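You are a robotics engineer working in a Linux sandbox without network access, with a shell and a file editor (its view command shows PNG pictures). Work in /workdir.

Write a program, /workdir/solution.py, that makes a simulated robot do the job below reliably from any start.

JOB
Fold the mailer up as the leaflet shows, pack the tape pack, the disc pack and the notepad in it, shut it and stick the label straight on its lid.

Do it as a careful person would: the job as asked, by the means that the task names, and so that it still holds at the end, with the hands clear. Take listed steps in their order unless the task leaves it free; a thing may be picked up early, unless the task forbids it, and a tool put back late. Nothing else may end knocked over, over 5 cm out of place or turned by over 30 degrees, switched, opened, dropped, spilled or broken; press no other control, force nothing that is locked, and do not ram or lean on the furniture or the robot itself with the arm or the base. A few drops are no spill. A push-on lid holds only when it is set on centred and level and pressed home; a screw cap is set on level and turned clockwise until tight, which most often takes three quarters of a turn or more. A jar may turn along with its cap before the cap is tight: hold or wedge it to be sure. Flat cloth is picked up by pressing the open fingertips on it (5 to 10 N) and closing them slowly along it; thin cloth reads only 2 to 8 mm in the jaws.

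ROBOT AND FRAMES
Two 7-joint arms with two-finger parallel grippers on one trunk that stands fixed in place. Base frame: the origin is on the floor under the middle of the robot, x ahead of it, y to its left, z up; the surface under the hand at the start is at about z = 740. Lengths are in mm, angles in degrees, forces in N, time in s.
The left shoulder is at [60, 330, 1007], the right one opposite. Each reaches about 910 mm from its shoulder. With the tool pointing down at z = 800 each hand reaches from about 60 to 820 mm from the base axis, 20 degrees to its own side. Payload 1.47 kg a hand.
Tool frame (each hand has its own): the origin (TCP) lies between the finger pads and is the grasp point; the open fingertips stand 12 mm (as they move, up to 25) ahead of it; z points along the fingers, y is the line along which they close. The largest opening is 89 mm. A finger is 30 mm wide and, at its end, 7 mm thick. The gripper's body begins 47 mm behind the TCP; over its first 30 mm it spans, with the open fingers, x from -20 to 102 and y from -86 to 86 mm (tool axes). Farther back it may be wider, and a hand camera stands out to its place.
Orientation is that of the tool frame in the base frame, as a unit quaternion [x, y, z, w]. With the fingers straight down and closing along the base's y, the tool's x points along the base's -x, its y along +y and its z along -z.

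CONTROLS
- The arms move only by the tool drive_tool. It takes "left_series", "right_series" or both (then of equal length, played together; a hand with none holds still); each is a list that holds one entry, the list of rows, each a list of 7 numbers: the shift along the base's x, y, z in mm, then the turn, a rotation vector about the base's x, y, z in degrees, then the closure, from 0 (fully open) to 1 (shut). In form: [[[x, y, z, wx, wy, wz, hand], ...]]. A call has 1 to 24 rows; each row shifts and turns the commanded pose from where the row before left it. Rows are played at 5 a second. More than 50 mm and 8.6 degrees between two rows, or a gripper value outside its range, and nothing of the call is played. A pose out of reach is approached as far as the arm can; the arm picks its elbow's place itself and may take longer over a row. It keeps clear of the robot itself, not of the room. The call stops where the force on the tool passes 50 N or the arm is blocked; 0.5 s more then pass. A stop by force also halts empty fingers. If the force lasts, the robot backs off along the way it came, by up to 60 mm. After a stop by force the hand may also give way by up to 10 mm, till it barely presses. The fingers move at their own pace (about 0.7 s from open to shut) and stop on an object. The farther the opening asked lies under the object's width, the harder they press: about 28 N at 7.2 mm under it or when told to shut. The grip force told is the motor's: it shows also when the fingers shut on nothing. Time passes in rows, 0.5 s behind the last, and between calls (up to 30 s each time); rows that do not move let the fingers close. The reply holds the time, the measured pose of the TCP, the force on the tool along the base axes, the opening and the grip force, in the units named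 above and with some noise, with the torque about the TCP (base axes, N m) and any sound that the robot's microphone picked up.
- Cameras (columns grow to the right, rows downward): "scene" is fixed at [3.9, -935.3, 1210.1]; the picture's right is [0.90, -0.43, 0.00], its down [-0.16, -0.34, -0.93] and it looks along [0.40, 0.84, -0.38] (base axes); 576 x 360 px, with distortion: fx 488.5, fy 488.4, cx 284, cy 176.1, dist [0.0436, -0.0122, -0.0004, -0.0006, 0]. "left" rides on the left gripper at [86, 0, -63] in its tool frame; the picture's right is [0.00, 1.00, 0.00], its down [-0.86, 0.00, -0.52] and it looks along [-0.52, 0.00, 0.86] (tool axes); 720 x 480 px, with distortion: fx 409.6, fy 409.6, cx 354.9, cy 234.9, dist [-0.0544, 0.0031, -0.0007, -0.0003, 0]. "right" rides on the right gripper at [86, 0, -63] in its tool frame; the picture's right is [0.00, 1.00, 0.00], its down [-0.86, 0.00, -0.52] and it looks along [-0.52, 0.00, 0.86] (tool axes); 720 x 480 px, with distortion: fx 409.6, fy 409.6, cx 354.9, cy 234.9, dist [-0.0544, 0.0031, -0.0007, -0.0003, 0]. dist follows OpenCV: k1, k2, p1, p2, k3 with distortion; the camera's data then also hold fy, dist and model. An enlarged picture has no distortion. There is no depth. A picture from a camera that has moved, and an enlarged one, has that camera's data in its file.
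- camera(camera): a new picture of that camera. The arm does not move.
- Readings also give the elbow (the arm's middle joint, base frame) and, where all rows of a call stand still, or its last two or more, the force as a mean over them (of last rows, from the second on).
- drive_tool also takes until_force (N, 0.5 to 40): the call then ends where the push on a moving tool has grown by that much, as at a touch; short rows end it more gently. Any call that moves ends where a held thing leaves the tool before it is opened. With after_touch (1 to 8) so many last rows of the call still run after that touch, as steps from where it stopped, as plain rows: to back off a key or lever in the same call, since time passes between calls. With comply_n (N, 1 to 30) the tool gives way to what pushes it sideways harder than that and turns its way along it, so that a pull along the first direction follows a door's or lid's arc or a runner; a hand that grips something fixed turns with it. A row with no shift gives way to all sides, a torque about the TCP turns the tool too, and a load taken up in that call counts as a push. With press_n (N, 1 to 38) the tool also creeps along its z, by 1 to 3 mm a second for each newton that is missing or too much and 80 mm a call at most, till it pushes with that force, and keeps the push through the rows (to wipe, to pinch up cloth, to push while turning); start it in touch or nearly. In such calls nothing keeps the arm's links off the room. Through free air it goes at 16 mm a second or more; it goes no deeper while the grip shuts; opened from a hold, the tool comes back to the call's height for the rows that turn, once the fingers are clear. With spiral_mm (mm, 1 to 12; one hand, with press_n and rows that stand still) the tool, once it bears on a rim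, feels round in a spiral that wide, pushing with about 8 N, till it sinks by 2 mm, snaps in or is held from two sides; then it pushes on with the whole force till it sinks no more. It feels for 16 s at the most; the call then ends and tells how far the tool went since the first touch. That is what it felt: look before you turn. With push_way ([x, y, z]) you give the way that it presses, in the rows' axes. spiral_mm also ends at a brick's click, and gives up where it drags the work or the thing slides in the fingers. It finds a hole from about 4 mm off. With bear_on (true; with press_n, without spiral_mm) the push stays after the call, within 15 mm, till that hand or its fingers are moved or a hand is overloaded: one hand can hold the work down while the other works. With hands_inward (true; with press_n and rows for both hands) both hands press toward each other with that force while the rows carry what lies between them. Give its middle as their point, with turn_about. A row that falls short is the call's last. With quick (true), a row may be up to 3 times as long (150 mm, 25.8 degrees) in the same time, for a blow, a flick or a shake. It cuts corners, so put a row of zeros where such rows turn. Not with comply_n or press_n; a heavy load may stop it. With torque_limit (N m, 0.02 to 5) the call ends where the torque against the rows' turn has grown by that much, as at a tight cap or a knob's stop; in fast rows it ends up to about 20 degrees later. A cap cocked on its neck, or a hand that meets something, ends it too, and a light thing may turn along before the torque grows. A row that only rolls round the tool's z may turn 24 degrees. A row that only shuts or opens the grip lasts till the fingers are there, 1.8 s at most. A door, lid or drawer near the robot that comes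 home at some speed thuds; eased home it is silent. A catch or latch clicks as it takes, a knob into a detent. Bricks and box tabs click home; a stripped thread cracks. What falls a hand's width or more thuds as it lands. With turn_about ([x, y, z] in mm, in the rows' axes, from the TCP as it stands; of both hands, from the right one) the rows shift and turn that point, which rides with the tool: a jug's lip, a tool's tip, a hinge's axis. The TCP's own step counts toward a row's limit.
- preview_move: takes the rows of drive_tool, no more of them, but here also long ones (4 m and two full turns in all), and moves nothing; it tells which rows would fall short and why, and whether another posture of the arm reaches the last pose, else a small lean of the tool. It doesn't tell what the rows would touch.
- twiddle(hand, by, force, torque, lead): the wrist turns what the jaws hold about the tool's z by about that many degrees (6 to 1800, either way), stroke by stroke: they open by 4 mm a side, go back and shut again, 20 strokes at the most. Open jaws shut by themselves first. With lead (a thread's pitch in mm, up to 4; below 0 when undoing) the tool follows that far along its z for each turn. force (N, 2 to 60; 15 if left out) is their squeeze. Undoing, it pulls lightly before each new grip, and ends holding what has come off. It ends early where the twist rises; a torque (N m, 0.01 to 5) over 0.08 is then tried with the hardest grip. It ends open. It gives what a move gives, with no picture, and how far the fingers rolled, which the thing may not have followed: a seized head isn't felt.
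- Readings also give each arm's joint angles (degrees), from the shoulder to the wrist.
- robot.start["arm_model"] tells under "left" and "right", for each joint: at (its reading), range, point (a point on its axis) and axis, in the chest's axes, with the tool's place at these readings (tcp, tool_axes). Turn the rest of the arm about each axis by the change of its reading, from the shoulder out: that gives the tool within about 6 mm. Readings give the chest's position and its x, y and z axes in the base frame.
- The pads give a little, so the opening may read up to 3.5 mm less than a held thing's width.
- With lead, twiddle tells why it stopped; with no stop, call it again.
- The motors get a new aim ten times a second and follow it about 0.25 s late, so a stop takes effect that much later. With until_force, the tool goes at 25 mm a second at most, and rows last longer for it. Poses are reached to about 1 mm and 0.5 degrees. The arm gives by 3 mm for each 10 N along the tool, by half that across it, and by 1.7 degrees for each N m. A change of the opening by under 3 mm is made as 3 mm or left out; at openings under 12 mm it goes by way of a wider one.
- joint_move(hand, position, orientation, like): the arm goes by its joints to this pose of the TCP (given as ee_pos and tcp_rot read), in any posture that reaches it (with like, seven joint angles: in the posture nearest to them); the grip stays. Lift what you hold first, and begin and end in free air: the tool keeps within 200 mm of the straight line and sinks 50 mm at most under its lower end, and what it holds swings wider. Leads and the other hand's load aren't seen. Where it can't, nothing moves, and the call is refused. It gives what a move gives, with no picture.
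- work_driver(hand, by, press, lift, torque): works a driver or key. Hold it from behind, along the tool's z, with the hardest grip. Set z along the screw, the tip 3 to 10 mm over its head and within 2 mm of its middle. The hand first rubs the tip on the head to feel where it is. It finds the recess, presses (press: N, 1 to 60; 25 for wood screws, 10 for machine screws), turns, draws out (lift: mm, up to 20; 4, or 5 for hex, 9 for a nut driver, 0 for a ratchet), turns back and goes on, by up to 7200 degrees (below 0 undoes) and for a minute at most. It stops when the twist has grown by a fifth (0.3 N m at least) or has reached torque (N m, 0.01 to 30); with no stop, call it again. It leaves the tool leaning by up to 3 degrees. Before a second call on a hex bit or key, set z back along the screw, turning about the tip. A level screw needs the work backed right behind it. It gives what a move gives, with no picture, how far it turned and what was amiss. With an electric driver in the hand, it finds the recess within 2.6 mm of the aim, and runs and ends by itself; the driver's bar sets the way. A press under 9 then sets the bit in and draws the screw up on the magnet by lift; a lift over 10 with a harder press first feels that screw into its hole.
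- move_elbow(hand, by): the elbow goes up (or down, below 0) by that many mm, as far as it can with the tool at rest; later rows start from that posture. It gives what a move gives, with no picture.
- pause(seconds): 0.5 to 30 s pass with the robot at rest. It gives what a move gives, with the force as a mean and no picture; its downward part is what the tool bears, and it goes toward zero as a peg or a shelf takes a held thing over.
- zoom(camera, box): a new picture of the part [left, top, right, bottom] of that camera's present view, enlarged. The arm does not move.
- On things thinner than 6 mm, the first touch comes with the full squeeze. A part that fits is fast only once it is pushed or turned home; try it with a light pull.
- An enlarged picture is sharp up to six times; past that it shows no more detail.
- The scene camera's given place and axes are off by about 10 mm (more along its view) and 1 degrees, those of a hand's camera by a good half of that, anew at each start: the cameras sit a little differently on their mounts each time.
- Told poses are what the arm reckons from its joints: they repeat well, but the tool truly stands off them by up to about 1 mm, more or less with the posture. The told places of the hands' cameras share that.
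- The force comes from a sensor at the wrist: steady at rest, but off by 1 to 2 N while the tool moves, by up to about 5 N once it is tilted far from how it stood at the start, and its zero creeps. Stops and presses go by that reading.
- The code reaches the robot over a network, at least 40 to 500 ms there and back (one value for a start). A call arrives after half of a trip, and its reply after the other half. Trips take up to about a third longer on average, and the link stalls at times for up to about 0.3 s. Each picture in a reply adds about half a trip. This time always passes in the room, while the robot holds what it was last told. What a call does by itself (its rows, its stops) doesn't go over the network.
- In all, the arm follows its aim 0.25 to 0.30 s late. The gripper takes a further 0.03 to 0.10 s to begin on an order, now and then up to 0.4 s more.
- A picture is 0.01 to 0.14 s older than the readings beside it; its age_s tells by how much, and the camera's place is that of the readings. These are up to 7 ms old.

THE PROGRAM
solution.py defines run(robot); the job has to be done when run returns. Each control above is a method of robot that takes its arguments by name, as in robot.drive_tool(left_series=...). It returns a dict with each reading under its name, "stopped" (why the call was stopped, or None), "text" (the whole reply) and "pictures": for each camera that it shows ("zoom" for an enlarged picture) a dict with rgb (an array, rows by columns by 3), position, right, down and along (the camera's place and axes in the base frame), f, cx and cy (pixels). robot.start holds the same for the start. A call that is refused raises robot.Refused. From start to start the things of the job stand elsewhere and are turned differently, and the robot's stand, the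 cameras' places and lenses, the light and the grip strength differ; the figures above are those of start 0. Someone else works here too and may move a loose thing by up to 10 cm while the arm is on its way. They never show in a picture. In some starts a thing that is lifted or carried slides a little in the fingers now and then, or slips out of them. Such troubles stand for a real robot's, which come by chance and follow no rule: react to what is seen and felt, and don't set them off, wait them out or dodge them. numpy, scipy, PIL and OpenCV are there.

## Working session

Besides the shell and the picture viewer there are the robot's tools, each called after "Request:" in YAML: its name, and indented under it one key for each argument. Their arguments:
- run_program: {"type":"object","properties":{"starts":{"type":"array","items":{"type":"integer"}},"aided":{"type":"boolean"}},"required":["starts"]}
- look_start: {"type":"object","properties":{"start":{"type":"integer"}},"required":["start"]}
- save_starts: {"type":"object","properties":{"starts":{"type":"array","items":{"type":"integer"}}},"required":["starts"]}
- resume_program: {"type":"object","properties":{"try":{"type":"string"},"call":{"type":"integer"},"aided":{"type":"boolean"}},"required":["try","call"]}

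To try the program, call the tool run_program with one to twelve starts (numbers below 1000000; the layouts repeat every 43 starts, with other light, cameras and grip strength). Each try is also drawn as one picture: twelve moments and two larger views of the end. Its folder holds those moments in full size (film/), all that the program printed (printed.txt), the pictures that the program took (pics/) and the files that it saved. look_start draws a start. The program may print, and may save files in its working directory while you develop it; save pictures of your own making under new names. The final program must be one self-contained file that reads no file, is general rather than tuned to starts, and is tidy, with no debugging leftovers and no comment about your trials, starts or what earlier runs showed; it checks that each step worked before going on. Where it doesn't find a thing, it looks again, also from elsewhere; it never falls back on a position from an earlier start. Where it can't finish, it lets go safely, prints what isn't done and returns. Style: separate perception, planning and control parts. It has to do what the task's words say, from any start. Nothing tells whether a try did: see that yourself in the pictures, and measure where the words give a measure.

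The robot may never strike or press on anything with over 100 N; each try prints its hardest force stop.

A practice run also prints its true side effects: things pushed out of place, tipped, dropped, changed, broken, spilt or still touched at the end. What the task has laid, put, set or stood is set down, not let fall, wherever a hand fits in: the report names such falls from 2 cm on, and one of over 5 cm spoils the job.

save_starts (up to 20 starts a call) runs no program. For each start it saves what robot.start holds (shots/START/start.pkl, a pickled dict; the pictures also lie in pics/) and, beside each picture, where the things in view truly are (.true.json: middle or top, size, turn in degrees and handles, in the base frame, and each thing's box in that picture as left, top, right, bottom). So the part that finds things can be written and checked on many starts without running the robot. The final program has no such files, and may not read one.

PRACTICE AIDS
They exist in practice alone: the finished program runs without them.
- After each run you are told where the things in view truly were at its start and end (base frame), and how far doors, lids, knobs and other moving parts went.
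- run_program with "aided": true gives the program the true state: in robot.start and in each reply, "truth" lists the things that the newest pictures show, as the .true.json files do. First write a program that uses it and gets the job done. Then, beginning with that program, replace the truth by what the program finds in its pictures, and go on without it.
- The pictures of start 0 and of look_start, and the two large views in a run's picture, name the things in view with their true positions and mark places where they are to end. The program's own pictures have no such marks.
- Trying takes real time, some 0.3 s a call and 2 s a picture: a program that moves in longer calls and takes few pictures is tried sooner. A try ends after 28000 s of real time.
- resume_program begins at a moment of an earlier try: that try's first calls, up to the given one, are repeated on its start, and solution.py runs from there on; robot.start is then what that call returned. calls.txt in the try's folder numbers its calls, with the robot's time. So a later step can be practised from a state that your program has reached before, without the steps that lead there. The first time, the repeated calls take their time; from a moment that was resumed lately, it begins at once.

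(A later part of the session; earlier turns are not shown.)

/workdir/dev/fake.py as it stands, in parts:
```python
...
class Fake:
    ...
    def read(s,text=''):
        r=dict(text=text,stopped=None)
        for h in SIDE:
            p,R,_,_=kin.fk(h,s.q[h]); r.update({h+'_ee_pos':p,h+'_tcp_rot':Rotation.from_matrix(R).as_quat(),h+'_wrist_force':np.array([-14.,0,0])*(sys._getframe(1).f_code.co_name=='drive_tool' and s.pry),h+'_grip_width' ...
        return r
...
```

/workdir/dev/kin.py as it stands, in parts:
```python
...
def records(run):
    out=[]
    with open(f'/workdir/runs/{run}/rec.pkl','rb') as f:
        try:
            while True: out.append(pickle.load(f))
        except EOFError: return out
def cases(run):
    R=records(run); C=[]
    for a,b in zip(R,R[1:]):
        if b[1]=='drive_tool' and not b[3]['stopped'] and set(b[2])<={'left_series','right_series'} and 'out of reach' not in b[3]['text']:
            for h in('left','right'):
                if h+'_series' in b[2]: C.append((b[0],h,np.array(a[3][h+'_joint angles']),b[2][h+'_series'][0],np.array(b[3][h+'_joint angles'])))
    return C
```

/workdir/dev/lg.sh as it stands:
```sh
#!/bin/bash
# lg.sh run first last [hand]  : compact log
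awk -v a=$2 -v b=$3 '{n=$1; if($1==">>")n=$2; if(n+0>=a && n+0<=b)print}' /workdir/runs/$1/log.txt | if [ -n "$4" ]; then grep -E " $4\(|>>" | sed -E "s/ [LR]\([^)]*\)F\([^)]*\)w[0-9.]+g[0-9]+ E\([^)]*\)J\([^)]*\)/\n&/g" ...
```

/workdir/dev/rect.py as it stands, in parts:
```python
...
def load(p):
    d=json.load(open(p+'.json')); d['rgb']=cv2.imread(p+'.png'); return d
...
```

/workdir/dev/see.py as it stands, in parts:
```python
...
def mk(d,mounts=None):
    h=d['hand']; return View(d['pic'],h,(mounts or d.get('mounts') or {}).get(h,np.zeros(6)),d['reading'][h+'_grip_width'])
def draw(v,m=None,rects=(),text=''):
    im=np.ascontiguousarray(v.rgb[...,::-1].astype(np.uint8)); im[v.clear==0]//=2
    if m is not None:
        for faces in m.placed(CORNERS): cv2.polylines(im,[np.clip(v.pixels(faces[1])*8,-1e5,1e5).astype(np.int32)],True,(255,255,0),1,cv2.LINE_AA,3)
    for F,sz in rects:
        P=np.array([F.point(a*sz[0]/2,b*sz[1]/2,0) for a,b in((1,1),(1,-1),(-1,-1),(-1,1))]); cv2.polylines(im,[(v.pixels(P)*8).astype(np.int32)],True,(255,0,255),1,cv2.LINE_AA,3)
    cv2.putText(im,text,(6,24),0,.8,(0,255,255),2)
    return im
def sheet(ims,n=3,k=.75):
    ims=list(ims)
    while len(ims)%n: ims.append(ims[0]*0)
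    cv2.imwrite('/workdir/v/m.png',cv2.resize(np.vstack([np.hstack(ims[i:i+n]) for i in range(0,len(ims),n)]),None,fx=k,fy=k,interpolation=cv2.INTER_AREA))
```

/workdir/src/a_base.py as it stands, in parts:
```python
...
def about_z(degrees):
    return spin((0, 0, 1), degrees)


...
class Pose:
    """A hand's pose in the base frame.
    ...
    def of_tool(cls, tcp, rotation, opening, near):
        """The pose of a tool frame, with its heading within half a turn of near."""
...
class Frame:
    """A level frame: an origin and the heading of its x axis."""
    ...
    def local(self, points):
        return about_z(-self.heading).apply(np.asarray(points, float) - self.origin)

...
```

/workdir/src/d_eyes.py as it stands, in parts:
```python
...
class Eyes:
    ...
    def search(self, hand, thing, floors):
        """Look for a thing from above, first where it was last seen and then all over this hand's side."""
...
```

Request:
run_program:
  starts: [56,50,73,83,88,78]
  aided: true

```text
start 56: the program ran to its end; ended at 811 s after 396 calls; force stops 0; side effects: parcel label is still touched; picture: runs/066_start56/film.png
truly, at the start (base frame, mm): mailer middle [348.0, -174.0, 741.0], turned -85.0 degrees; tape pack middle [362.0, 190.0, 756.0], turned -89.0 degrees; mailer inside top [352.0, -174.0, 743.0], turned -85.0 degrees; disc pack middle [462.0, 186.0, 756.0], turned -96.0 degrees; notepad middle [562.0, 182.0, 756.0], turned -87.0 degrees; label middle [347.0, -544.0, 815.0], turned -127.0 degrees; goods board middle [462.0, 186.0, 744.0], turned -92.0 degrees; mailer left inner wall middle [328.0, 44.0, 741.0], turned to 0.0 degrees (shut 90.0, open 0.0); mailer right outer wall middle [362.0, -314.0, 741.0],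 turned to 0.0 degrees (shut 90.0, open 0.0); mailer left back ear middle [433.0, -38.0, 741.0], turned to 0.0 degrees (shut 90.0, open 0.0); mailer right back ear middle [457.0, -292.0, 741.0], turned to 0.0 degrees (shut 90.0, open 0.0); mailer left wall top middle [332.0, 5.0, 741.0], turned to 0.0 degrees (shut 90.0, open 0.0); mailer right wall top middle [365.0, -353.0, 741.0], turned to 0.0 degrees (shut 90.0, open 0.0); mailer left lid wing middle [531.0, -37.0, 741.0], turned to 0.0 degrees (shut 90.0, open 0.0); mailer back wall middle [446.0, -165.0, 741.0], turned to -0.0 degrees (shut 90.0, open 0.0); mailer left outer wall middle [335.0, -35.0, 741.0], turned to 0.0 degrees (shut 90.0, open 0.0)
truly, at the end (base frame, mm): mailer middle [467.0, -125.0, 741.0], turned -89.0 degrees; label middle [683.0, -16.0, 1042.0], turned 166.0 degrees; mailer left wall top middle [466.0, -25.0, 815.0], turned to 90.0 degrees (shut 90.0, open 0.0); mailer lid middle [468.0, -125.0, 812.0], turned to 91.4 degrees (shut 90.0, open 0.0); mailer back wall middle [529.0, -124.0, 778.0], turned to 90.7 degrees (shut 90.0, open 0.0); mailer left back ear middle [500.0, -24.0, 776.0], turned to 89.6 degrees (shut 90.0, open 0.0); mailer left lid wing middle [468.0, -34.0, 785.0], turned to 92.8 degrees (shut 90.0, open 0.0); mailer left inner wall middle [466.0, -28.0, 779.0], turned to 89.4 degrees (shut 90.0, open 0.0); mailer left outer wall middle [466.0, -21.0, 778.0], turned to 89.6 degrees (shut 90.0, open 0.0); mailer right wall top middle [469.0, -225.0, 814.0], turned to 90.9 degrees (shut 90.0, open 0.0); cream t-shirt middle [606.0, 449.0, 775.0], its own corners (two of the hem, then the upper outer ends) [[574.0, 437.0, 753.0], [600.0, 431.0, 746.0], [664.0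, 363.0, 746.0], [578.0, 549.0, 747.0]], the middle of its top edge [649.0, 466.0, 747.0], 21% lying open; mailer right lid wing middle [470.0, -215.0, 785.0], turned to 92.6 degrees (shut 90.0, open 0.0); mailer tuck flap middle [409.0, -125.0, 777.0], turned to 88.2 degrees (shut 90.0, open 0.0); mailer front wall middle [406.0, -125.0, 778.0], turned to 89.3 degrees (shut 90.0, open 0.0); mailer right inner wall middle [469.0, -221.0, 778.0], turned to 88.6 degrees (shut 90.0, open 0.0); plywood tub middle [605.0, 450.0, 780.0], turned -90.0 degrees
truly, parts that move: mailer left inner wall turns from 90 (shut) to 0 (open) degrees: 0 at the start, 0 to 109.1 on the way, 89.4 at the end; mailer right outer wall turns from 90 (shut) to 0 (open) degrees: 0 at the start, 0 to 90 on the way, 89.6 at the end; mailer left back ear turns from 90 (shut) to 0 (open) degrees: 0 at the start, -18.3 to 150.5 on the way, 89.6 at the end; mailer right back ear turns from 90 (shut) to 0 (open) degrees: 0 at the start, -5.9 to 147.3 on the way, 89.6 at the end; mailer left wall top turns from 90 (shut) to 0 (open) degrees: 0 at the start, 0 to 98.1 on the way, 90 at the end; mailer right wall top turns from 90 (shut) to 0 (open) degrees: 0 at the start, 0 to 98 on the way, 90.9 at the end; mailer left lid wing turns from 90 (shut) to 0 (open) degrees: 0 at the start, -0.6 to 156.7 on the way, 92.8 at the end; mailer back wall turns from 90 (shut) to 0 (open) degrees: -0 at the start, -0 to 144.3 on the way, 90.7 at the end
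FAILED 395 Failure the label was not found ['lay', 'fetch', 'peel', 'approach', 'find', 'search']

start 50: the program ran to its end; ended at 767 s after 388 calls; force stops 0; side effects: none; picture: runs/066_start50/film.png
truly, at the start (base frame, mm): mailer middle [559.0, -56.0, 741.0], turned -82.0 degrees; tape pack middle [496.0, 293.0, 756.0], turned -90.0 degrees; mailer inside top [563.0, -55.0, 743.0], turned -82.0 degrees; disc pack middle [596.0, 288.0, 756.0], turned -97.0 degrees; notepad middle [696.0, 284.0, 756.0], turned -88.0 degrees; label middle [534.0, -423.0, 815.0], turned -109.0 degrees; mailer right front ear middle [481.0, -196.0, 741.0], turned to -0.0 degrees (shut 90.0, open 0.0); mailer left inner wall middle [528.0, 161.0, 741.0], turned to 0.0 degrees (shut 90.0, open 0.0); mailer front wall middle [462.0, -70.0, 741.0], turned to 0.0 degrees (shut 90.0, open 0.0); mailer left wall top middle [533.0, 122.0, 741.0], turned to 0.0 degrees (shut 90.0, open 0.0); mailer left front ear middle [445.0, 57.0, 741.0], turned to -0.0 degrees (shut 90.0, open 0.0); mailer left outer wall middle [539.0, 83.0, 741.0], turned to 0.0 degrees (shut 90.0, open 0.0); mailer right outer wall middle [579.0, -195.0, 741.0], turned to 0.0 degrees (shut 90.0, open 0.0); mailer right wall top middle [585.0, -234.0, 741.0], turned to 0.0 degrees (shut 90.0, open 0.0); goods board middle [596.0, 288.0, 744.0], turned -93.0 degrees; mailer right inner wall middle [590.0, -273.0, 741.0], turned to 0.0 degrees (shut 90.0, open 0.0)
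truly, at the end (base frame, mm): label middle [467.0, -93.0, 814.0], turned -89.0 degrees; sponge middle [230.0, 638.0, 876.0]; goods board middle [596.0, 288.0, 744.0], turned -93.0 degrees; label feeder middle [569.0, -435.0, 777.0], turned -109.0 degrees; cream t-shirt middle [756.0, 549.0, 775.0], its own corners (two of the hem, then the upper outer ends) [[724.0, 537.0, 753.0], [749.0, 531.0, 746.0], [814.0, 463.0, 746.0], [728.0, 649.0, 747.0]], the middle of its top edge [799.0, 566.0, 747.0], 21% lying open; plywood tub middle [755.0, 550.0, 780.0], turned -90.0 degrees
truly, parts that move: mailer right front ear turns from 90 (shut) to 0 (open) degrees: -0 at the start, -34.2 to 142.7 on the way, 89.5 at the end; mailer left inner wall turns from 90 (shut) to 0 (open) degrees: 0 at the start, 0 to 109.4 on the way, 91.5 at the end; mailer front wall turns from 90 (shut) to 0 (open) degrees: 0 at the start, 0 to 149.9 on the way, 89.4 at the end; mailer left wall top turns from 90 (shut) to 0 (open) degrees: 0 at the start, 0 to 98.6 on the way, 88 at the end; mailer left front ear turns from 90 (shut) to 0 (open) degrees: -0 at the start, -34.2 to 139 on the way, 89.5 at the end; mailer left outer wall turns from 90 (shut) to 0 (open) degrees: 0 at the start, 0 to 90.2 on the way, 89.6 at the end; mailer right outer wall turns from 90 (shut) to 0 (open) degrees: 0 at the start, 0 to 90.3 on the way, 89.6 at the end; mailer right wall top turns from 90 (shut) to 0 (open) degrees: 0 at the start, 0 to 98.2 on the way, 91.3 at the end
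DONE 10

start 73: the program ran to its end; ended at 773 s after 385 calls; force stops 0; side effects: none; picture: runs/066_start73/film.png
truly, at the start (base frame, mm): mailer middle [459.0, -111.0, 741.0], turned -82.0 degrees; tape pack middle [402.0, 243.0, 756.0], turned -87.0 degrees; mailer inside top [463.0, -111.0, 743.0], turned -82.0 degrees; disc pack middle [502.0, 244.0, 756.0], turned -94.0 degrees; notepad middle [602.0, 245.0, 756.0], turned -85.0 degrees; label middle [359.0, -534.0, 815.0], turned -64.0 degrees; mailer left inner wall middle [430.0, 106.0, 741.0], turned to 0.0 degrees (shut 90.0, open 0.0); goods board middle [502.0, 244.0, 744.0], turned -90.0 degrees; mailer left wall top middle [435.0, 67.0, 741.0], turned to 0.0 degrees (shut 90.0, open 0.0); mailer left outer wall middle [440.0, 27.0, 741.0], turned to 0.0 degrees (shut 90.0, open 0.0); mailer left back ear middle [538.0, 28.0, 741.0], turned to 0.0 degrees (shut 90.0, open 0.0); mailer left front ear middle [346.0, 2.0, 741.0], turned to -0.0 degrees (shut 90.0, open 0.0); mailer front wall middle [362.0, -125.0, 741.0], turned to 0.0 degrees (shut 90.0, open 0.0); mailer right front ear middle [380.0, -251.0, 741.0], turned to -0.0 degrees (shut 90.0, open 0.0); mailer left lid wing middle [636.0, 33.0, 741.0], turned to 0.0 degrees (shut 90.0, open 0.0); mailer right outer wall middle [478.0, -250.0, 741.0], turned to 0.0 degrees (shut 90.0, open 0.0)
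truly, at the end (base frame, mm): label middle [479.0, -92.0, 814.0], turned -90.0 degrees; cream t-shirt middle [656.0, 499.0, 775.0], its own corners (two of the hem, then the upper outer ends) [[624.0, 487.0, 753.0], [650.0, 481.0, 746.0], [714.0, 413.0, 746.0], [628.0, 599.0, 747.0]], the middle of its top edge [699.0, 516.0, 747.0], 21% lying open; goods board middle [502.0, 244.0, 744.0], turned -90.0 degrees; plywood tub middle [655.0, 500.0, 780.0], turned -90.0 degrees; label feeder middle [392.0, -518.0, 777.0], turned -64.0 degrees
truly, parts that move: mailer left inner wall turns from 90 (shut) to 0 (open) degrees: 0 at the start, 0 to 108.9 on the way, 87.1 at the end; mailer left wall top turns from 90 (shut) to 0 (open) degrees: 0 at the start, 0 to 93.5 on the way, 92.3 at the end; mailer left outer wall turns from 90 (shut) to 0 (open) degrees: 0 at the start, 0 to 90.2 on the way, 89.6 at the end; mailer left back ear turns from 90 (shut) to 0 (open) degrees: 0 at the start, -17.3 to 147.1 on the way, 89.6 at the end; mailer left front ear turns from 90 (shut) to 0 (open) degrees: -0 at the start, -40.6 to 140.9 on the way, 89.5 at the end; mailer front wall turns from 90 (shut) to 0 (open) degrees: 0 at the start, 0 to 151.3 on the way, 89.4 at the end; mailer right front ear turns from 90 (shut) to 0 (open) degrees: -0 at the start, -40.6 to 140.6 on the way, 89.5 at the end; mailer left lid wing turns from 90 (shut) to 0 (open) degrees: 0 at the start, -0.8 to 159.4 on the way, 94.4 at the end
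DONE 10

start 83: the program ran to its end; ended at 1008 s after 430 calls; force stops 1, the hardest at 50 N; side effects: none; picture: runs/066_start83/film.png
truly, at the start (base frame, mm): mailer middle [375.0, -20.0, 741.0], turned -95.0 degrees; tape pack middle [353.0, 344.0, 756.0], turned -94.0 degrees; mailer inside top [379.0, -20.0, 743.0], turned -95.0 degrees; disc pack middle [452.0, 331.0, 756.0], turned -101.0 degrees; notepad middle [552.0, 319.0, 756.0], turned -92.0 degrees; label middle [446.0, -373.0, 815.0], turned -68.0 degrees; goods board middle [452.0, 331.0, 744.0], turned -97.0 degrees; mailer left inner wall middle [393.0, 198.0, 741.0], turned to 0.0 degrees (shut 90.0, open 0.0); mailer left wall top middle [390.0, 159.0, 741.0], turned to 0.0 degrees (shut 90.0, open 0.0); mailer right back ear middle [460.0, -155.0, 741.0], turned to 0.0 degrees (shut 90.0, open 0.0); mailer right outer wall middle [363.0, -160.0, 741.0], turned to 0.0 degrees (shut 90.0, open 0.0); mailer left outer wall middle [386.0, 119.0, 741.0], turned to 0.0 degrees (shut 90.0, open 0.0); mailer back wall middle [472.0, -28.0, 741.0], turned to -0.0 degrees (shut 90.0, open 0.0); mailer right wall top middle [360.0, -199.0, 741.0], turned to 0.0 degrees (shut 90.0, open 0.0); mailer right lid wing middle [559.0, -155.0, 741.0], turned to 0.0 degrees (shut 90.0, open 0.0); mailer right inner wall middle [356.0, -238.0, 741.0], turned to 0.0 degrees (shut 90.0, open 0.0)
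truly, at the end (base frame, mm): label middle [465.0, -60.0, 814.0], turned -89.0 degrees; goods board middle [452.0, 331.0, 744.0], turned -97.0 degrees; cream t-shirt middle [606.0, 598.0, 775.0], its own corners (two of the hem, then the upper outer ends) [[574.0, 587.0, 753.0], [600.0, 580.0, 746.0], [664.0, 512.0, 746.0], [579.0, 698.0, 747.0]], the middle of its top edge [650.0, 615.0, 747.0], 21% lying open; plywood tub middle [605.0, 600.0, 780.0], turned -90.0 degrees; label feeder middle [480.0, -360.0, 777.0], turned -68.0 degrees; mailer left wall top middle [463.0, 59.0, 815.0], turned to 90.2 degrees (shut 90.0, open 0.0)
truly, parts that move: mailer left inner wall turns from 90 (shut) to 0 (open) degrees: 0 at the start, 0 to 109.3 on the way, 89.2 at the end; mailer left wall top turns from 90 (shut) to 0 (open) degrees: 0 at the start, 0 to 97.8 on the way, 90.2 at the end; mailer right back ear turns from 90 (shut) to 0 (open) degrees: 0 at the start, -7.4 to 152.2 on the way, 89.6 at the end; mailer right outer wall turns from 90 (shut) to 0 (open) degrees: 0 at the start, 0 to 90.3 on the way, 89.6 at the end; mailer left outer wall turns from 90 (shut) to 0 (open) degrees: 0 at the start, 0 to 90.3 on the way, 89.6 at the end; mailer back wall turns from 90 (shut) to 0 (open) degrees: -0 at the start, -0 to 144.8 on the way, 90.7 at the end; mailer right wall top turns from 90 (shut) to 0 (open) degrees: 0 at the start, 0 to 97.5 on the way, 90.7 at the end; mailer right lid wing turns from 90 (shut) to 0 (open) degrees: 0 at the start, -1.4 to 155.7 on the way, 92.1 at the end
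DONE 10

start 88: the program ran to its end; ended at 895 s after 407 calls; force stops 0; side effects: none; picture: runs/066_start88/film.png
truly, at the start (base frame, mm): mailer middle [331.0, -155.0, 741.0], turned -100.0 degrees; tape pack middle [263.0, 231.0, 756.0], turned -84.0 degrees; mailer inside top [335.0, -155.0, 743.0], turned -100.0 degrees; disc pack middle [363.0, 236.0, 756.0], turned -91.0 degrees; notepad middle [463.0, 242.0, 756.0], turned -82.0 degrees; label middle [366.0, -468.0, 815.0], turned -107.0 degrees; mailer left inner wall middle [369.0, 61.0, 741.0], turned to 0.0 degrees (shut 90.0, open 0.0); mailer left wall top middle [362.0, 22.0, 741.0], turned to 0.0 degrees (shut 90.0, open 0.0); mailer back wall middle [428.0, -172.0, 741.0], turned to -0.0 degrees (shut 90.0, open 0.0); mailer right back ear middle [404.0, -297.0, 741.0], turned to 0.0 degrees (shut 90.0, open 0.0); mailer left outer wall middle [355.0, -17.0, 741.0], turned to 0.0 degrees (shut 90.0, open 0.0); mailer right outer wall middle [307.0, -293.0, 741.0], turned to 0.0 degrees (shut 90.0, open 0.0); mailer right lid wing middle [502.0, -306.0, 741.0], turned to 0.0 degrees (shut 90.0, open 0.0); goods board middle [363.0, 236.0, 744.0], turned -87.0 degrees; mailer lid middle [523.0, -188.0, 741.0], turned to -0.0 degrees (shut 90.0, open 0.0); mailer left back ear middle [448.0, -46.0, 741.0], turned to 0.0 degrees (shut 90.0, open 0.0)
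truly, at the end (base frame, mm): label middle [466.0, -94.0, 814.0], turned -91.0 degrees; cream t-shirt middle [556.0, 499.0, 775.0], its own corners (two of the hem, then the upper outer ends) [[524.0, 487.0, 753.0], [550.0, 481.0, 746.0], [614.0, 413.0, 746.0], [528.0, 599.0, 747.0]], the middle of its top edge [599.0, 516.0, 747.0], 21% lying open; plywood tub middle [555.0, 500.0, 780.0], turned -90.0 degrees; goods board middle [363.0, 236.0, 744.0], turned -87.0 degrees; label feeder middle [402.0, -479.0, 777.0], turned -107.0 degrees
truly, parts that move: mailer left inner wall turns from 90 (shut) to 0 (open) degrees: 0 at the start, 0 to 109.1 on the way, 90.2 at the end; mailer left wall top turns from 90 (shut) to 0 (open) degrees: 0 at the start, 0 to 97.1 on the way, 89.2 at the end; mailer back wall turns from 90 (shut) to 0 (open) degrees: -0 at the start, -0 to 145.1 on the way, 90.7 at the end; mailer right back ear turns from 90 (shut) to 0 (open) degrees: 0 at the start, -7.5 to 150.8 on the way, 89.6 at the end; mailer left outer wall turns from 90 (shut) to 0 (open) degrees: 0 at the start, 0 to 90.3 on the way, 89.6 at the end; mailer right outer wall turns from 90 (shut) to 0 (open) degrees: 0 at the start, 0 to 90.3 on the way, 89.6 at the end; mailer right lid wing turns from 90 (shut) to 0 (open) degrees: 0 at the start, -0.8 to 156.4 on the way, 91.8 at the end; mailer lid turns from 90 (shut) to 0 (open) degrees: -0 at the start, -2.4 to 91.5 on the way, 91.5 at the end
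DONE 10

start 78: the program ran to its end; ended at 778 s after 403 calls; force stops 0; side effects: none; picture: runs/066_start78/film.png
truly, at the start (base frame, mm): mailer middle [449.0, -31.0, 741.0], turned -54.0 degrees; tape pack middle [361.0, 337.0, 756.0], turned -94.0 degrees; mailer inside top [452.0, -29.0, 743.0], turned -54.0 degrees; disc pack middle [460.0, 324.0, 756.0], turned -101.0 degrees; notepad middle [560.0, 311.0, 756.0], turned -92.0 degrees; label middle [312.0, -352.0, 815.0], turned -105.0 degrees; mailer right front ear middle [445.0, -191.0, 741.0], turned to -0.0 degrees (shut 90.0, open 0.0); mailer front wall middle [369.0, -88.0, 741.0], turned to 0.0 degrees (shut 90.0, open 0.0); mailer right outer wall middle [530.0, -145.0, 741.0], turned to 0.0 degrees (shut 90.0, open 0.0); mailer right wall top middle [553.0, -177.0, 741.0], turned to 0.0 degrees (shut 90.0, open 0.0); mailer right inner wall middle [576.0, -209.0, 741.0], turned to 0.0 degrees (shut 90.0, open 0.0); mailer right back ear middle [601.0, -78.0, 741.0], turned to 0.0 degrees (shut 90.0, open 0.0); mailer back wall middle [528.0, 26.0, 741.0], turned to -0.0 degrees (shut 90.0, open 0.0); label feeder middle [348.0, -362.0, 777.0], turned -105.0 degrees; goods board middle [460.0, 324.0, 744.0], turned -97.0 degrees; mailer left front ear middle [296.0, 16.0, 741.0], turned to -0.0 degrees (shut 90.0, open 0.0)
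truly, at the end (base frame, mm): label middle [465.0, -59.0, 814.0], turned -89.0 degrees; goods board middle [460.0, 324.0, 744.0], turned -97.0 degrees; cream t-shirt middle [606.0, 599.0, 775.0], its own corners (two of the hem, then the upper outer ends) [[574.0, 587.0, 753.0], [599.0, 581.0, 746.0], [664.0, 513.0, 746.0], [578.0, 699.0, 747.0]], the middle of its top edge [649.0, 616.0, 747.0], 21% lying open; plywood tub middle [605.0, 600.0, 780.0], turned -90.0 degrees; label feeder middle [348.0, -362.0, 777.0], turned -105.0 degrees; mailer left wall top middle [464.0, 64.0, 815.0], turned to 89.5 degrees (shut 90.0, open 0.0)
truly, parts that move: mailer right front ear turns from 90 (shut) to 0 (open) degrees: -0 at the start, -35 to 142 on the way, 89.5 at the end; mailer front wall turns from 90 (shut) to 0 (open) degrees: 0 at the start, 0 to 150 on the way, 89.3 at the end; mailer right outer wall turns from 90 (shut) to 0 (open) degrees: 0 at the start, 0 to 90.3 on the way, 89.6 at the end; mailer right wall top turns from 90 (shut) to 0 (open) degrees: 0 at the start, 0 to 98.3 on the way, 90.8 at the end; mailer right inner wall turns from 90 (shut) to 0 (open) degrees: 0 at the start, -0.1 to 107.4 on the way, 88.7 at the end; mailer right back ear turns from 90 (shut) to 0 (open) degrees: 0 at the start, -8 to 148.8 on the way, 89.6 at the end; mailer back wall turns from 90 (shut) to 0 (open) degrees: -0 at the start, -0 to 145.5 on the way, 90.7 at the end; mailer left front ear turns from 90 (shut) to 0 (open) degrees: -0 at the start, -35 to 139.5 on the way, 89.5 at the end
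DONE 10
```

```bash
cd /workdir; python3 dev/rep.py 066; W=200 dev/lg.sh 066_start56 335 372 | sed -E 's/ E\([^)]*\)//g'
```

```text
start50 ag>=0.71 err<=3.2 86/84 82/82 75/74 89/87 71/71 73/71 72/72 89/89 78/76 84/92 90/92 | label (array([0. , 1.8]), '0.0') | ['CK 10 388 t 766.8 box 466,-70 1']
     >> 325 stopped in row 3 (right hand): the held thing left the tool; the commanded pose is now the measured one
     L elbow max y (355, 1302, '286take_wall')  (([-3. ,  0.1]), '-1.0')  droop (([-0.2, -0.3]), '0.5') L: R:
start56 ag>=0.54 err<=4.1 90/87 81/82 80/79 80/78 90/87 72/74 75/73 70/71 91/90 80/78 118/92 | [] | ['CK 8 343 t 724.7 box 465,-124 0']
     27 SPOT take_stock label None
     46 SEE push_away ag 1.00 err [-1.   0.1] 0.0 moved 50,-6
     119 SEE fold_ears ag 0.54 err [-1.4 -0.6] 0.5 moved 1,1 back 80/79 lid -0/0
     223 SEE check_tray ag 0.88 err [-3.6  0.5] -0.2 moved 5,0 lid 2/1
     243 SEE check_tray ag 0.89 err [-3.8  0.5] -0.2 moved 0,0 lid 2/1
     263 SEE check_tray ag 0.89 err [-3.8  0.5] -0.3 moved 0,0 lid 2/1
     282 SEE check_tray ag 0.89 err [-3.8  0.4] -0.2 moved 1,0 lid 0/-1
     284 SEE check_tray ag 0.87 err [-4.1  0.1] -0.2 moved 0,0 lid 0/-1
     >> 338 stopped in row 3 (right hand): the held thing left the tool; the commanded pose is now the measured one
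     360 GLIMPSE droop None
     367 SPOT find label None
     371 SPOT find label None
start73 ag>=0.57 err<=3.5 85/82 83/83 83/80 89/87 74/75 10/8 74/74 75/72 88/87 10/10 10/10 11/10 84/88 90/92 | el (array([-0.5,  1.1]), '-0.5') | ['CK 10 385 t 772.8 box 476,-68 0']
     27 SPOT take_stock label None
     206 SEE check_tray ag 0.57 err [ 3.4 -0.7] -0.3 moved -4,2 lid 10/10
     L elbow max y (351, 1303, '292take_wall')  (([-1.5,  1.5]), '0.0')  droop (([-0.8,  2.3]), '1.6') L: R:j3=-115@354withdraw
start78 ag>=0.66 err<=4.3 87/84 83/83 79/77 89/87 76/76 74/73 72/71 91/90 82/80 102/92 | label (array([1.5, 0.1]), '0.0') | ['CK 10 403 t 778.3 box 464,-36 1']
     27 SPOT take_stock label None
     135 SEE fold_ears ag 0.74 err [-3.5 -1.2] -0.2 moved 4,0 back 74/73 lid -1/-1
     206 SEE check_tray ag 0.92 err [-3.5 -1.4] -0.1 moved 2,2 lid 2/0
     226 SEE check_tray ag 0.90 err [-3.5 -1.3] -0.1 moved 0,0 lid 2/0
     246 SEE check_tray ag 0.91 err [-3.4 -1.6] -0.0 moved 0,0 lid 2/0
     >> 256 heard: thud | stopped in row 11 (left hand): the held thing left the tool; the commanded pose is now the measured one
     262 SEE check_tray ag 0.92 err [-3.4 -1.5] -0.0 moved 0,0 lid 2/0
     262 SPOT lies_inside tape pack None
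     285 SEE check_tray ag 0.91 err [-3.9 -1.8] 0.0 moved 2,0 lid 0/-1
     287 SEE check_tray ag 0.91 err [-3.6 -1.6] 0.0 moved 0,0 lid 0/-1
     337 SEE tuck_in ag 0.99 err [ 1.6 -0. ] 0.0 moved -8,1 lid 82/80
     L elbow max y (360, 1298, '311take_wall*')  (([-6.,  0.]), '0.0')  droop (([1.4, 2.3]), '1.9') L: R:
start83 ag>=0.57 err<=4.4 90/87 82/83 82/80 79/80 79/80 90/87 72/73 71/70 73/72 91/90 80/78 117/92 | bel (array([-1.1,  1.3]), '0.0') | ['CK 10 430 t 1007.5 box 463,-39 1']
     >> 47 stopped in row 4 (left hand): the force on the tool passed its limit at 50 N (the readings are from after the stop); the commanded pose is now the measured one
     65 RETRY left the right hand has no hold of the front wall
     67 RETRY right the right hand has no hold of the front wall
     74 SEE insist ag 1.00 err [ 1.1 -2.5] -0.0 moved 8,1 front -1/-0
     147 SEE fold_ears ag 0.57 err [-4.3 -0.8] -0.3 moved 5,1 back 82/80 lid 0/1
     149 SEE fold_ears ag 0.59 err [-0.5 -3.1] -0.5 moved 1,3 back 79/80 lid 3/1
     L elbow max y (363, 1297, '338take_wall*')  (([-4.5,  0. ]), '-0.5')  droop (([-1.1, -1. ]), '1.3') L:j7=-174@232raise_si R:
start88 ag>=0.63 err<=3.5 88/85 82/83 83/81 90/87 73/73 74/72 73/72 91/90 81/80 84/92 90/92 | bel (array([ 0.2, -0.8]), '0.5') | ['CK 10 407 t 894.6 box 465,-73 -0']
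     27 SPOT take_stock label None
     46 SEE push_away ag 1.00 err [-0.9  0.5] -0.3 moved 31,-5
     >> 344 stopped in row 3 (right hand): the held thing left the tool; the commanded pose is now the measured one
     L elbow max y (360, 1222, '263pick')  (([-3., -0.]), '0.0')  droop (([ 0.4, -0.1]), '1.0') L:j6=-2@154fold_ear R:
335 shut R(-41,0,130)F(-1,1,-1)w71.6g0J(15,-4,15,135,2,49,28)  M(3,-2,1) 1 t0
336 shut R(-39,0,80)F(-1,1,0)w69.7g0J(15,2,15,138,-1,40,30) Lid=87 T=93 
337 shut R(-39,0,71)F(-3,-1,10)w71.3g4J(15,3,15,139,-2,38,31) Lid=92 T=88 
   >> 338 stopped in row 3 (right hand): the held thing left the tool; the commanded pose is now the measured one
338 shut R(-40,0,85)F(-1,0,-1)w69.7g0J(15,1,15,138,-1,41,30)  
339 shut R(-40,0,111)F(-1,1,-1)w69.7g0J(15,-2,15,136,0,45,29)  
340 shut R(-38,1,310)F(-1,0,-1)w69.7g0J(15,-12,14,113,2,78,27)  
341 shut* R(10,-114,318)F(-1,1,-1)w69.7g0J(0,-11,11,110,2,80,100)  
342 shut R(11,-114,324)F(-1,0,-1)w88.8g0J(0,-10,11,110,2,80,100)  
343 SEE shut ag 0.82 err [ 2.3 -1.5] 0.5 moved 0,0 lid 118/92
344 find* R(-132,-442,310)F(-1,1,-1)w88.8g0J(-51,-23,9,123,3,79,5)  M(2,-1,1) 1 t0
345 find R(-132,-440,219)F(-1,1,-1)w88.8g0J(-50,-21,9,136,3,65,5)  
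346 SPOT find label (array([-2.7,  1.8]), '0.0')
347 approach R(-131,-443,430)F(-1,0,-1)w18.4g0J(-51,-17,8,96,3,101,6)  
348 approach* R(-204,-433,247)F(3,3,4)w18.4g0J(-45,16,-50,130,55,122,-67)  
349 approach R(-188,-446,148)F(3,3,4)w18.4g0J(-50,35,-42,126,60,120,-80)  
350 GLIMPSE (array([-3. ,  1.5]), '0.0')
351 approach R(-204,-433,78)F(3,3,4)w18.4g0J(-54,46,-38,124,60,118,-89)  
352 peel R(-185,-418,77)F(3,2,4)w18.4g0J(-51,44,-37,127,62,116,-89)  
353 peel R(-186,-418,77)F(3,2,4)w0.3g23J(-51,44,-37,127,62,116,-89)  
354 peel R(-164,-424,122)F(-1,2,-4)w5.9g28J(-47,35,-40,130,63,115,-80)  
355 peel R(-149,-427,147)F(3,2,4)w1.1g23J(-46,31,-40,130,65,116,-77)  
356 peel R(-149,-426,177)F(4,2,4)w1.1g24J(-43,26,-43,131,64,116,-73)  
357 fetch R(-44,-49,178)F(5,2,3)w1.6g24J(-5,8,-15,149,82,92,-68)  
358 fetch* L(5,50,299)F(0,0,0)w33.5g0J(28,5,9,102,22,60,-61)  
359 fetch L(3,56,290)F(0,0,0)w88.8g0J(28,5,10,105,23,56,-62)  
360 GLIMPSE droop None
361 fetch L(4,57,311)F(0,0,0)w88.8g0J(28,4,9,103,22,59,-62)  
362 fetch* L(-9,543,310)F(0,0,0)w88.8g0J(-23,-15,9,117,3,78,-105)  
363 withdraw R(-45,-50,241)F(6,2,4)w1.9g25J(-5,-4,-15,151,81,91,-57)  
364 withdraw* R(-17,-297,430)F(-1,0,-1)w1.6g25J(-22,-10,8,90,2,100,-2)  
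365 find* R(-133,-440,298)F(-1,0,-1)w1.6g24J(-51,-23,9,123,3,79,5)  
366 find R(-135,-441,219)F(-1,0,-1)w88.8g0J(-50,-21,8,137,4,64,5)  
367 SPOT find label None
368 find R(-134,-439,309)F(-1,0,-1)w88.8g0J(-49,-23,7,124,3,79,6)  
369 find* R(-124,-413,309)F(1,0,0)w88.8g0J(-52,-13,5,114,15,93,-138)  
370 find R(-124,-412,300)F(1,0,-1)w88.8g0J(-52,-13,5,116,15,92,-139)  
371 SPOT find label None
372 find R(-124,-413,310)F(1,0,-1)w88.8g0J(-52,-13,5,114,15,94,-138)  
```

```bash
cd /workdir; python3 - <<'E'
exec(open('dev/see.py').read())
ims=[]
for f in ('346_find','350_approach','360_fetch','367_find'):
    d=pickle.load(open(f'runs/066_start56/look_{f}.pkl','rb')); ims.append(draw(mk(d),text=f)); print(f,{k:v for k,v in d['T']['label'].items() if k not in('box','name')})
sheet(ims,2,.9)
import kin
for r in kin.records('066_start56'):
    if 351<=r[0]<=357: print(r[0],r[3]['time'],r[3]['stopped'],r[3]['right_wrist_force'],r[3]['right_torque'],r[3]['right_grip_width'])
E
grep -n -E "^(4[0-9]|5[0-9]|6[0-5]) |>> (4|5)[0-9] " runs/066_start83/log.txt | sed -E 's/ E\([^)]*\)J\([^)]*\)//g' | cut -c1-170
```

```text
346_find {'centre': [347.0, -544.0, 815.0], 'size': [100.0, 92.0, 0.0], 'yaw': -127.0, 'tilt': 0, 'foot_top_z': [814.0, 816.0]}
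350_approach {'centre': [347.0, -544.0, 815.0], 'size': [100.0, 92.0, 0.0], 'yaw': -127.0, 'tilt': 0, 'foot_top_z': [814.0, 816.0]}
360_fetch {'centre': [461.0, -164.0, 867.0], 'size': [100.0, 92.0, 0.0], 'yaw': -56.0, 'tilt': 71, 'foot_top_z': [814.0, 919.0]}
367_find {'centre': [283.0, -660.0, 951.0], 'size': [100.0, 92.0, 0.0], 'yaw': 24.0, 'tilt': 158, 'foot_top_z': [930.0, 973.0]}
351 737.8 None [3.4, 2.6, 3.6] [-0.32, 0.46, 0.06] 18.4
352 739.3 None [3.3, 2.4, 3.5] [-0.3, 0.44, 0.06] 18.4
353 740.8 None [3.4, 2.4, 4.1] [-0.3, 0.42, 0.09] 0.3
354 746.3 None [-1.1, 1.9, -3.8] [-0.39, 0.99, 0.04] 5.9
355 749.4 None [3.2, 2.5, 3.6] [-0.32, 0.46, 0.03] 1.1
356 750.7 None [3.6, 2.2, 3.8] [-0.34, 0.48, 0.11] 1.1
357 755.7 None [5.4, 1.6, 3.2] [-0.43, 0.17, 0.76] 1.6
39:40 lift_front_w L(42,-27,10)F(0,-1,0)w0.0g20  
40:41 lift_front_w L(41,-27,9)F(1,0,29)w0.0g22  
41:42 pry_front_wa R(-114,-28,1)F(-14,-1,9)w47.3g8  
42:43 pry_front_wa R(-94,-29,10)F(0,0,0)w44.4g0  
43:44 pry_front_wa R(-45,-28,14)F(0,0,0)w44.4g0  
44:45 lift_front_w R(-120,-29,2)F(0,0,0)w44.4g0  
45:46 pry_front_wa R(-114,-29,1)F(-14,-1,9)w47.3g8  
46:   >> 47 stopped in row 4 (left hand): the force on the tool passed its limit at 50 N (the readings are from after the stop); the commanded pose is now the measured on
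47:47 pry_front_wa R(-110,-29,3)F(0,0,0)w44.4g1  M(2,-1,1) -0 t0
48:48 pry_front_wa R(-68,-29,7)F(0,0,0)w44.4g0  M(9,-1,1) 1 t0
49:49 lift_front_w R(-119,-28,3)F(0,0,0)w44.4g0  
50:50 pry_front_wa R(-115,-28,2)F(-15,1,9)w46.4g9  
51:51 pry_front_wa R(-98,-30,10)F(0,0,0)w43.5g0  
52:52 pry_front_wa R(-48,-30,13)F(0,0,0)w43.5g0  
53:53 lift_front_w R(-120,-28,3)F(0,0,0)w43.5g0  
54:54 pry_front_wa R(-117,-28,1)F(-16,-1,8)w47.3g9  
55:55 pry_front_wa R(-90,-29,10)F(0,0,0)w44.0g0  
56:56 pry_front_wa R(-40,-28,13)F(0,0,0)w44.0g0  
57:57 lift_front_w R(-120,-29,2)F(0,0,0)w44.0g0  
58:58 scoop_front_ R(-107,-27,9)F(0,0,0)w70.4g0  
59:59 scoop_front_ R(-58,-28,51)F(0,0,0)w18.4g0  
60:60 scoop_front_ R(-61,-28,48)F(0,0,1)w0.0g22  
61:61 lift_front_w L(51,-31,45)F(0,0,0)w0.0g21  M(9,-1,2) 1 t0
62:62 lift_front_w R(-62,-28,48)F(0,0,0)w0.0g22  
63:63 lift_front_w L(35,181,121)F(0,0,0)w0.0g20  
64:64 lift_front_w L(36,180,309)F(0,0,0)w0.0g20  
65:65 lift_front_w* L(40,444,310)F(0,0,0)w0.0g21  
66:65 RETRY left the right hand has no hold of the front wall
```

View /workdir/v/m.png

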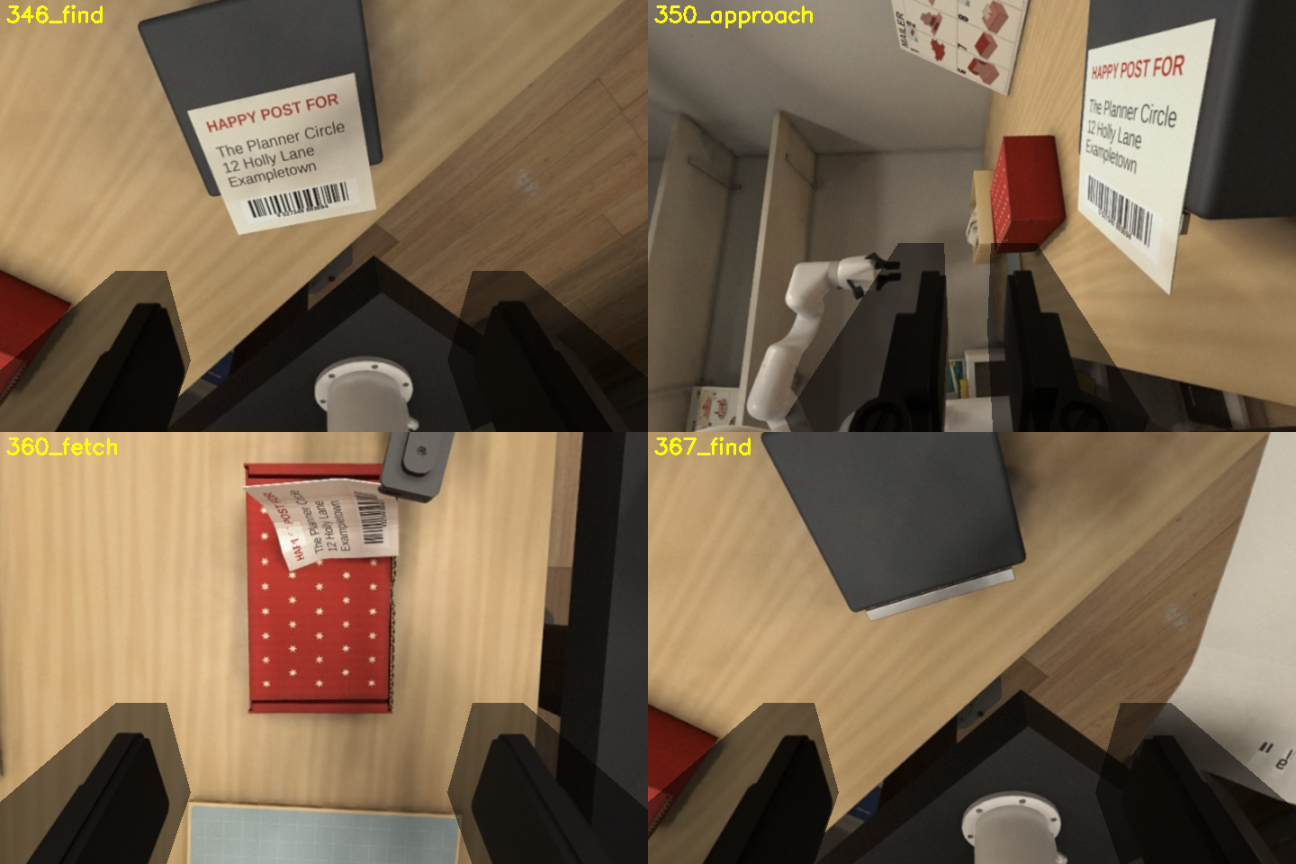

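```bash
cd /workdir; cat > dev/peel.py <<'E'
exec(open('dev/see.py').read())
import kin,re
for run in sorted(sum((glob.glob('runs/%s*'%a) for a in sys.argv[1:]),[])):
    fs=sorted(glob.glob(run+'/look_*_approach.pkl')) or sorted(glob.glob(run+'/look_*_find.pkl'))
    if not fs: continue
    d=pickle.load(open(fs[0],'rb')); T=d['T']['label']; L=Frame(T['centre'],T['yaw']+90); n0=int(re.search(r'look_(\d+)',fs[0])[1]); out=[]; f0=None
    for r in kin.records(run[5:]):
        if n0<r[0]<n0+12 and 'right_series' in r[2] and r[2]['right_series'][0][-1][6]>.99:
            q=r[3]; p=Pose.of_tool(np.array(q['right_ee_pos']),Rotation.from_quat(q['right_tcp_rot']),0,0); F=np.array(q['right_wrist_force'])
            if f0 is None: f0=F; out.append('tip %s'%L.local(p.tip))
            elif L.local(p.tip)[2]>105 or len(out)>2: break
            else: out.append('z%.0f F%s w%.1f'%(L.local(p.tip)[2],about_z(-L.heading).apply(F-f0),q['right_grip_width']))
    print(run[5:],'h%.0f'%L.heading,*out,[l.split('GLIMPSE')[1].strip().replace('array','') for l in open(run+'/log.txt') if 'GLIMPSE' in l][1:2])
E
python3 dev/peel.py 057 058 059 061 066
```

```text
Traceback (most recent call last):
  File "/workdir/dev/peel.py", line 7, in <module>
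    for r in kin.records(run[5:]):
             ~~~~~~~~~~~^^^^^^^^^
  File "/workdir/dev/kin.py", line 34, in records
    with open(f'/workdir/runs/{run}/rec.pkl','rb') as f:
         ~~~~^^^^^^^^^^^^^^^^^^^^^^^^^^^^^^^^^^^^^
FileNotFoundError: [Errno 2] No such file or directory: '/workdir/runs/057_start45/rec.pkl'
```

```bash
cd /workdir; python3 dev/peel.py 061 066; for r in runs/05[789]*; do grep -H -E " peel R" $r/log.txt | sed -E 's/ E\([^)]*\)(J\([^)]*\))?//g; s/runs.//; s/.log.txt//' | cut -c1-80 | sed -n 2,3p; grep -E "SPOT (find|peel|approach)" $r/log.txt; done
```

```text
061_start4 h20 tip [-50.2 -38.3   1.7] ["(([-0.1,  1.5]), '2.0')"]
061_start72 h-25 tip [-48.2 -38.9   1.5] z41 F[ 0.8  2.5 -0.5] w0.4 z102 F[ 0.9  2.3 -0.5] w0.4 ["(([-3. , -0.1]), '1.0')"]
061_start73 h26 ['None']
061_start79 h-33 tip [-48.7 -39.2   1.7] z41 F[ 0.8  0.  -0.5] w0.4 z102 F[ 1.1  0.3 -0.5] w0.4 ["(([-0.1,  1.5]), '2.0')"]
066_start50 h-19 tip [-48.9 -35.9   1.5] z49 F[ 1.2 -0.5 -1.4] w0.5 z71 F[ 1.6 -0.4 -1.5] w0.5 ["droop (([-0.2, -0.3]), '0.5')"]
066_start56 h-37 tip [-52.  -38.2   2.2] z47 F[-3.3 -3.1 -7.9] w5.9 z72 F[-0.2 -0.  -0.5] w1.1 ['droop None']
066_start73 h26 tip [-49.  -38.7   1.8] z49 F[ 0.4  0.2 -0.9] w0.4 z71 F[ 0.1  0.3 -0.6] w0.4 ["droop (([-0.8,  2.3]), '1.6')"]
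066_start78 h-15 tip [-50.1 -39.5   2. ] z49 F[ 3.1  0.5 -1.5] w0.4 z71 F[ 3.1  0.2 -1.7] w0.4 ["droop (([1.4, 2.3]), '1.9')"]
066_start83 h22 tip [-48.7 -36.    1.5] z50 F[ 0.3  0.2 -1.1] w0.3 z72 F[ 0.1 -0.1 -1.2] w0.3 ["droop (([-1.1, -1. ]), '1.3')"]
066_start88 h-17 tip [-49.9 -37.9   1.2] z49 F[ 0.1  0.3 -1.8] w0.5 z71 F[ 0.5  0.3 -2. ] w0.5 ["droop (([ 0.4, -0.1]), '1.0')"]
057_start45:274 peel R(-181,-439,249)F(-2,-2,0)w17.8g0  
057_start45:275 peel R(-182,-438,138)F(-2,-2,0)w17.8g0  
272 SPOT find label (array([ 0.9, -0.7]), '0.0')
057_start58:311 peel R(-109,-465,248)F(0,1,0)w18.0g0  
057_start58:312 peel R(-108,-465,138)F(0,1,0)w18.0g0  
309 SPOT find label (array([0.8, 2.3]), '0.5')
057_start59:286 peel R(-303,-340,249)F(-1,1,1)w17.9g0  
057_start59:287 peel R(-303,-339,138)F(0,1,1)w17.9g0  
284 SPOT find label (array([-1. ,  0.2]), '0.5')
058_start44:371 peel R(-100,-458,76)F(2,-1,1)w0.4g18  
058_start44:372 peel R(-87,-443,116)F(2,2,0)w0.4g18  
364 SPOT find label (array([-0.9, -1.1]), '-0.5')
059_start63:334 peel R(-78,-431,76)F(-1,-2,1)w0.4g24  
059_start63:335 peel R(-62,-420,116)F(0,0,0)w0.4g23  
327 SPOT find label (array([0.1, 0.3]), '0.0')
059_start65:341 peel R(-15,-401,76)F(1,0,2)w0.3g20  
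059_start65:342 peel R(-3,-384,116)F(1,1,0)w0.3g20  
334 SPOT find label (array([-1.4, -0.9]), '0.0')
059_start79:329 peel R(-112,-311,77)F(-2,0,2)w0.4g23  
059_start79:330 peel R(-92,-313,117)F(1,0,1)w0.4g23  
321 SPOT find label (array([-0.2, -1. ]), '0.5')
```

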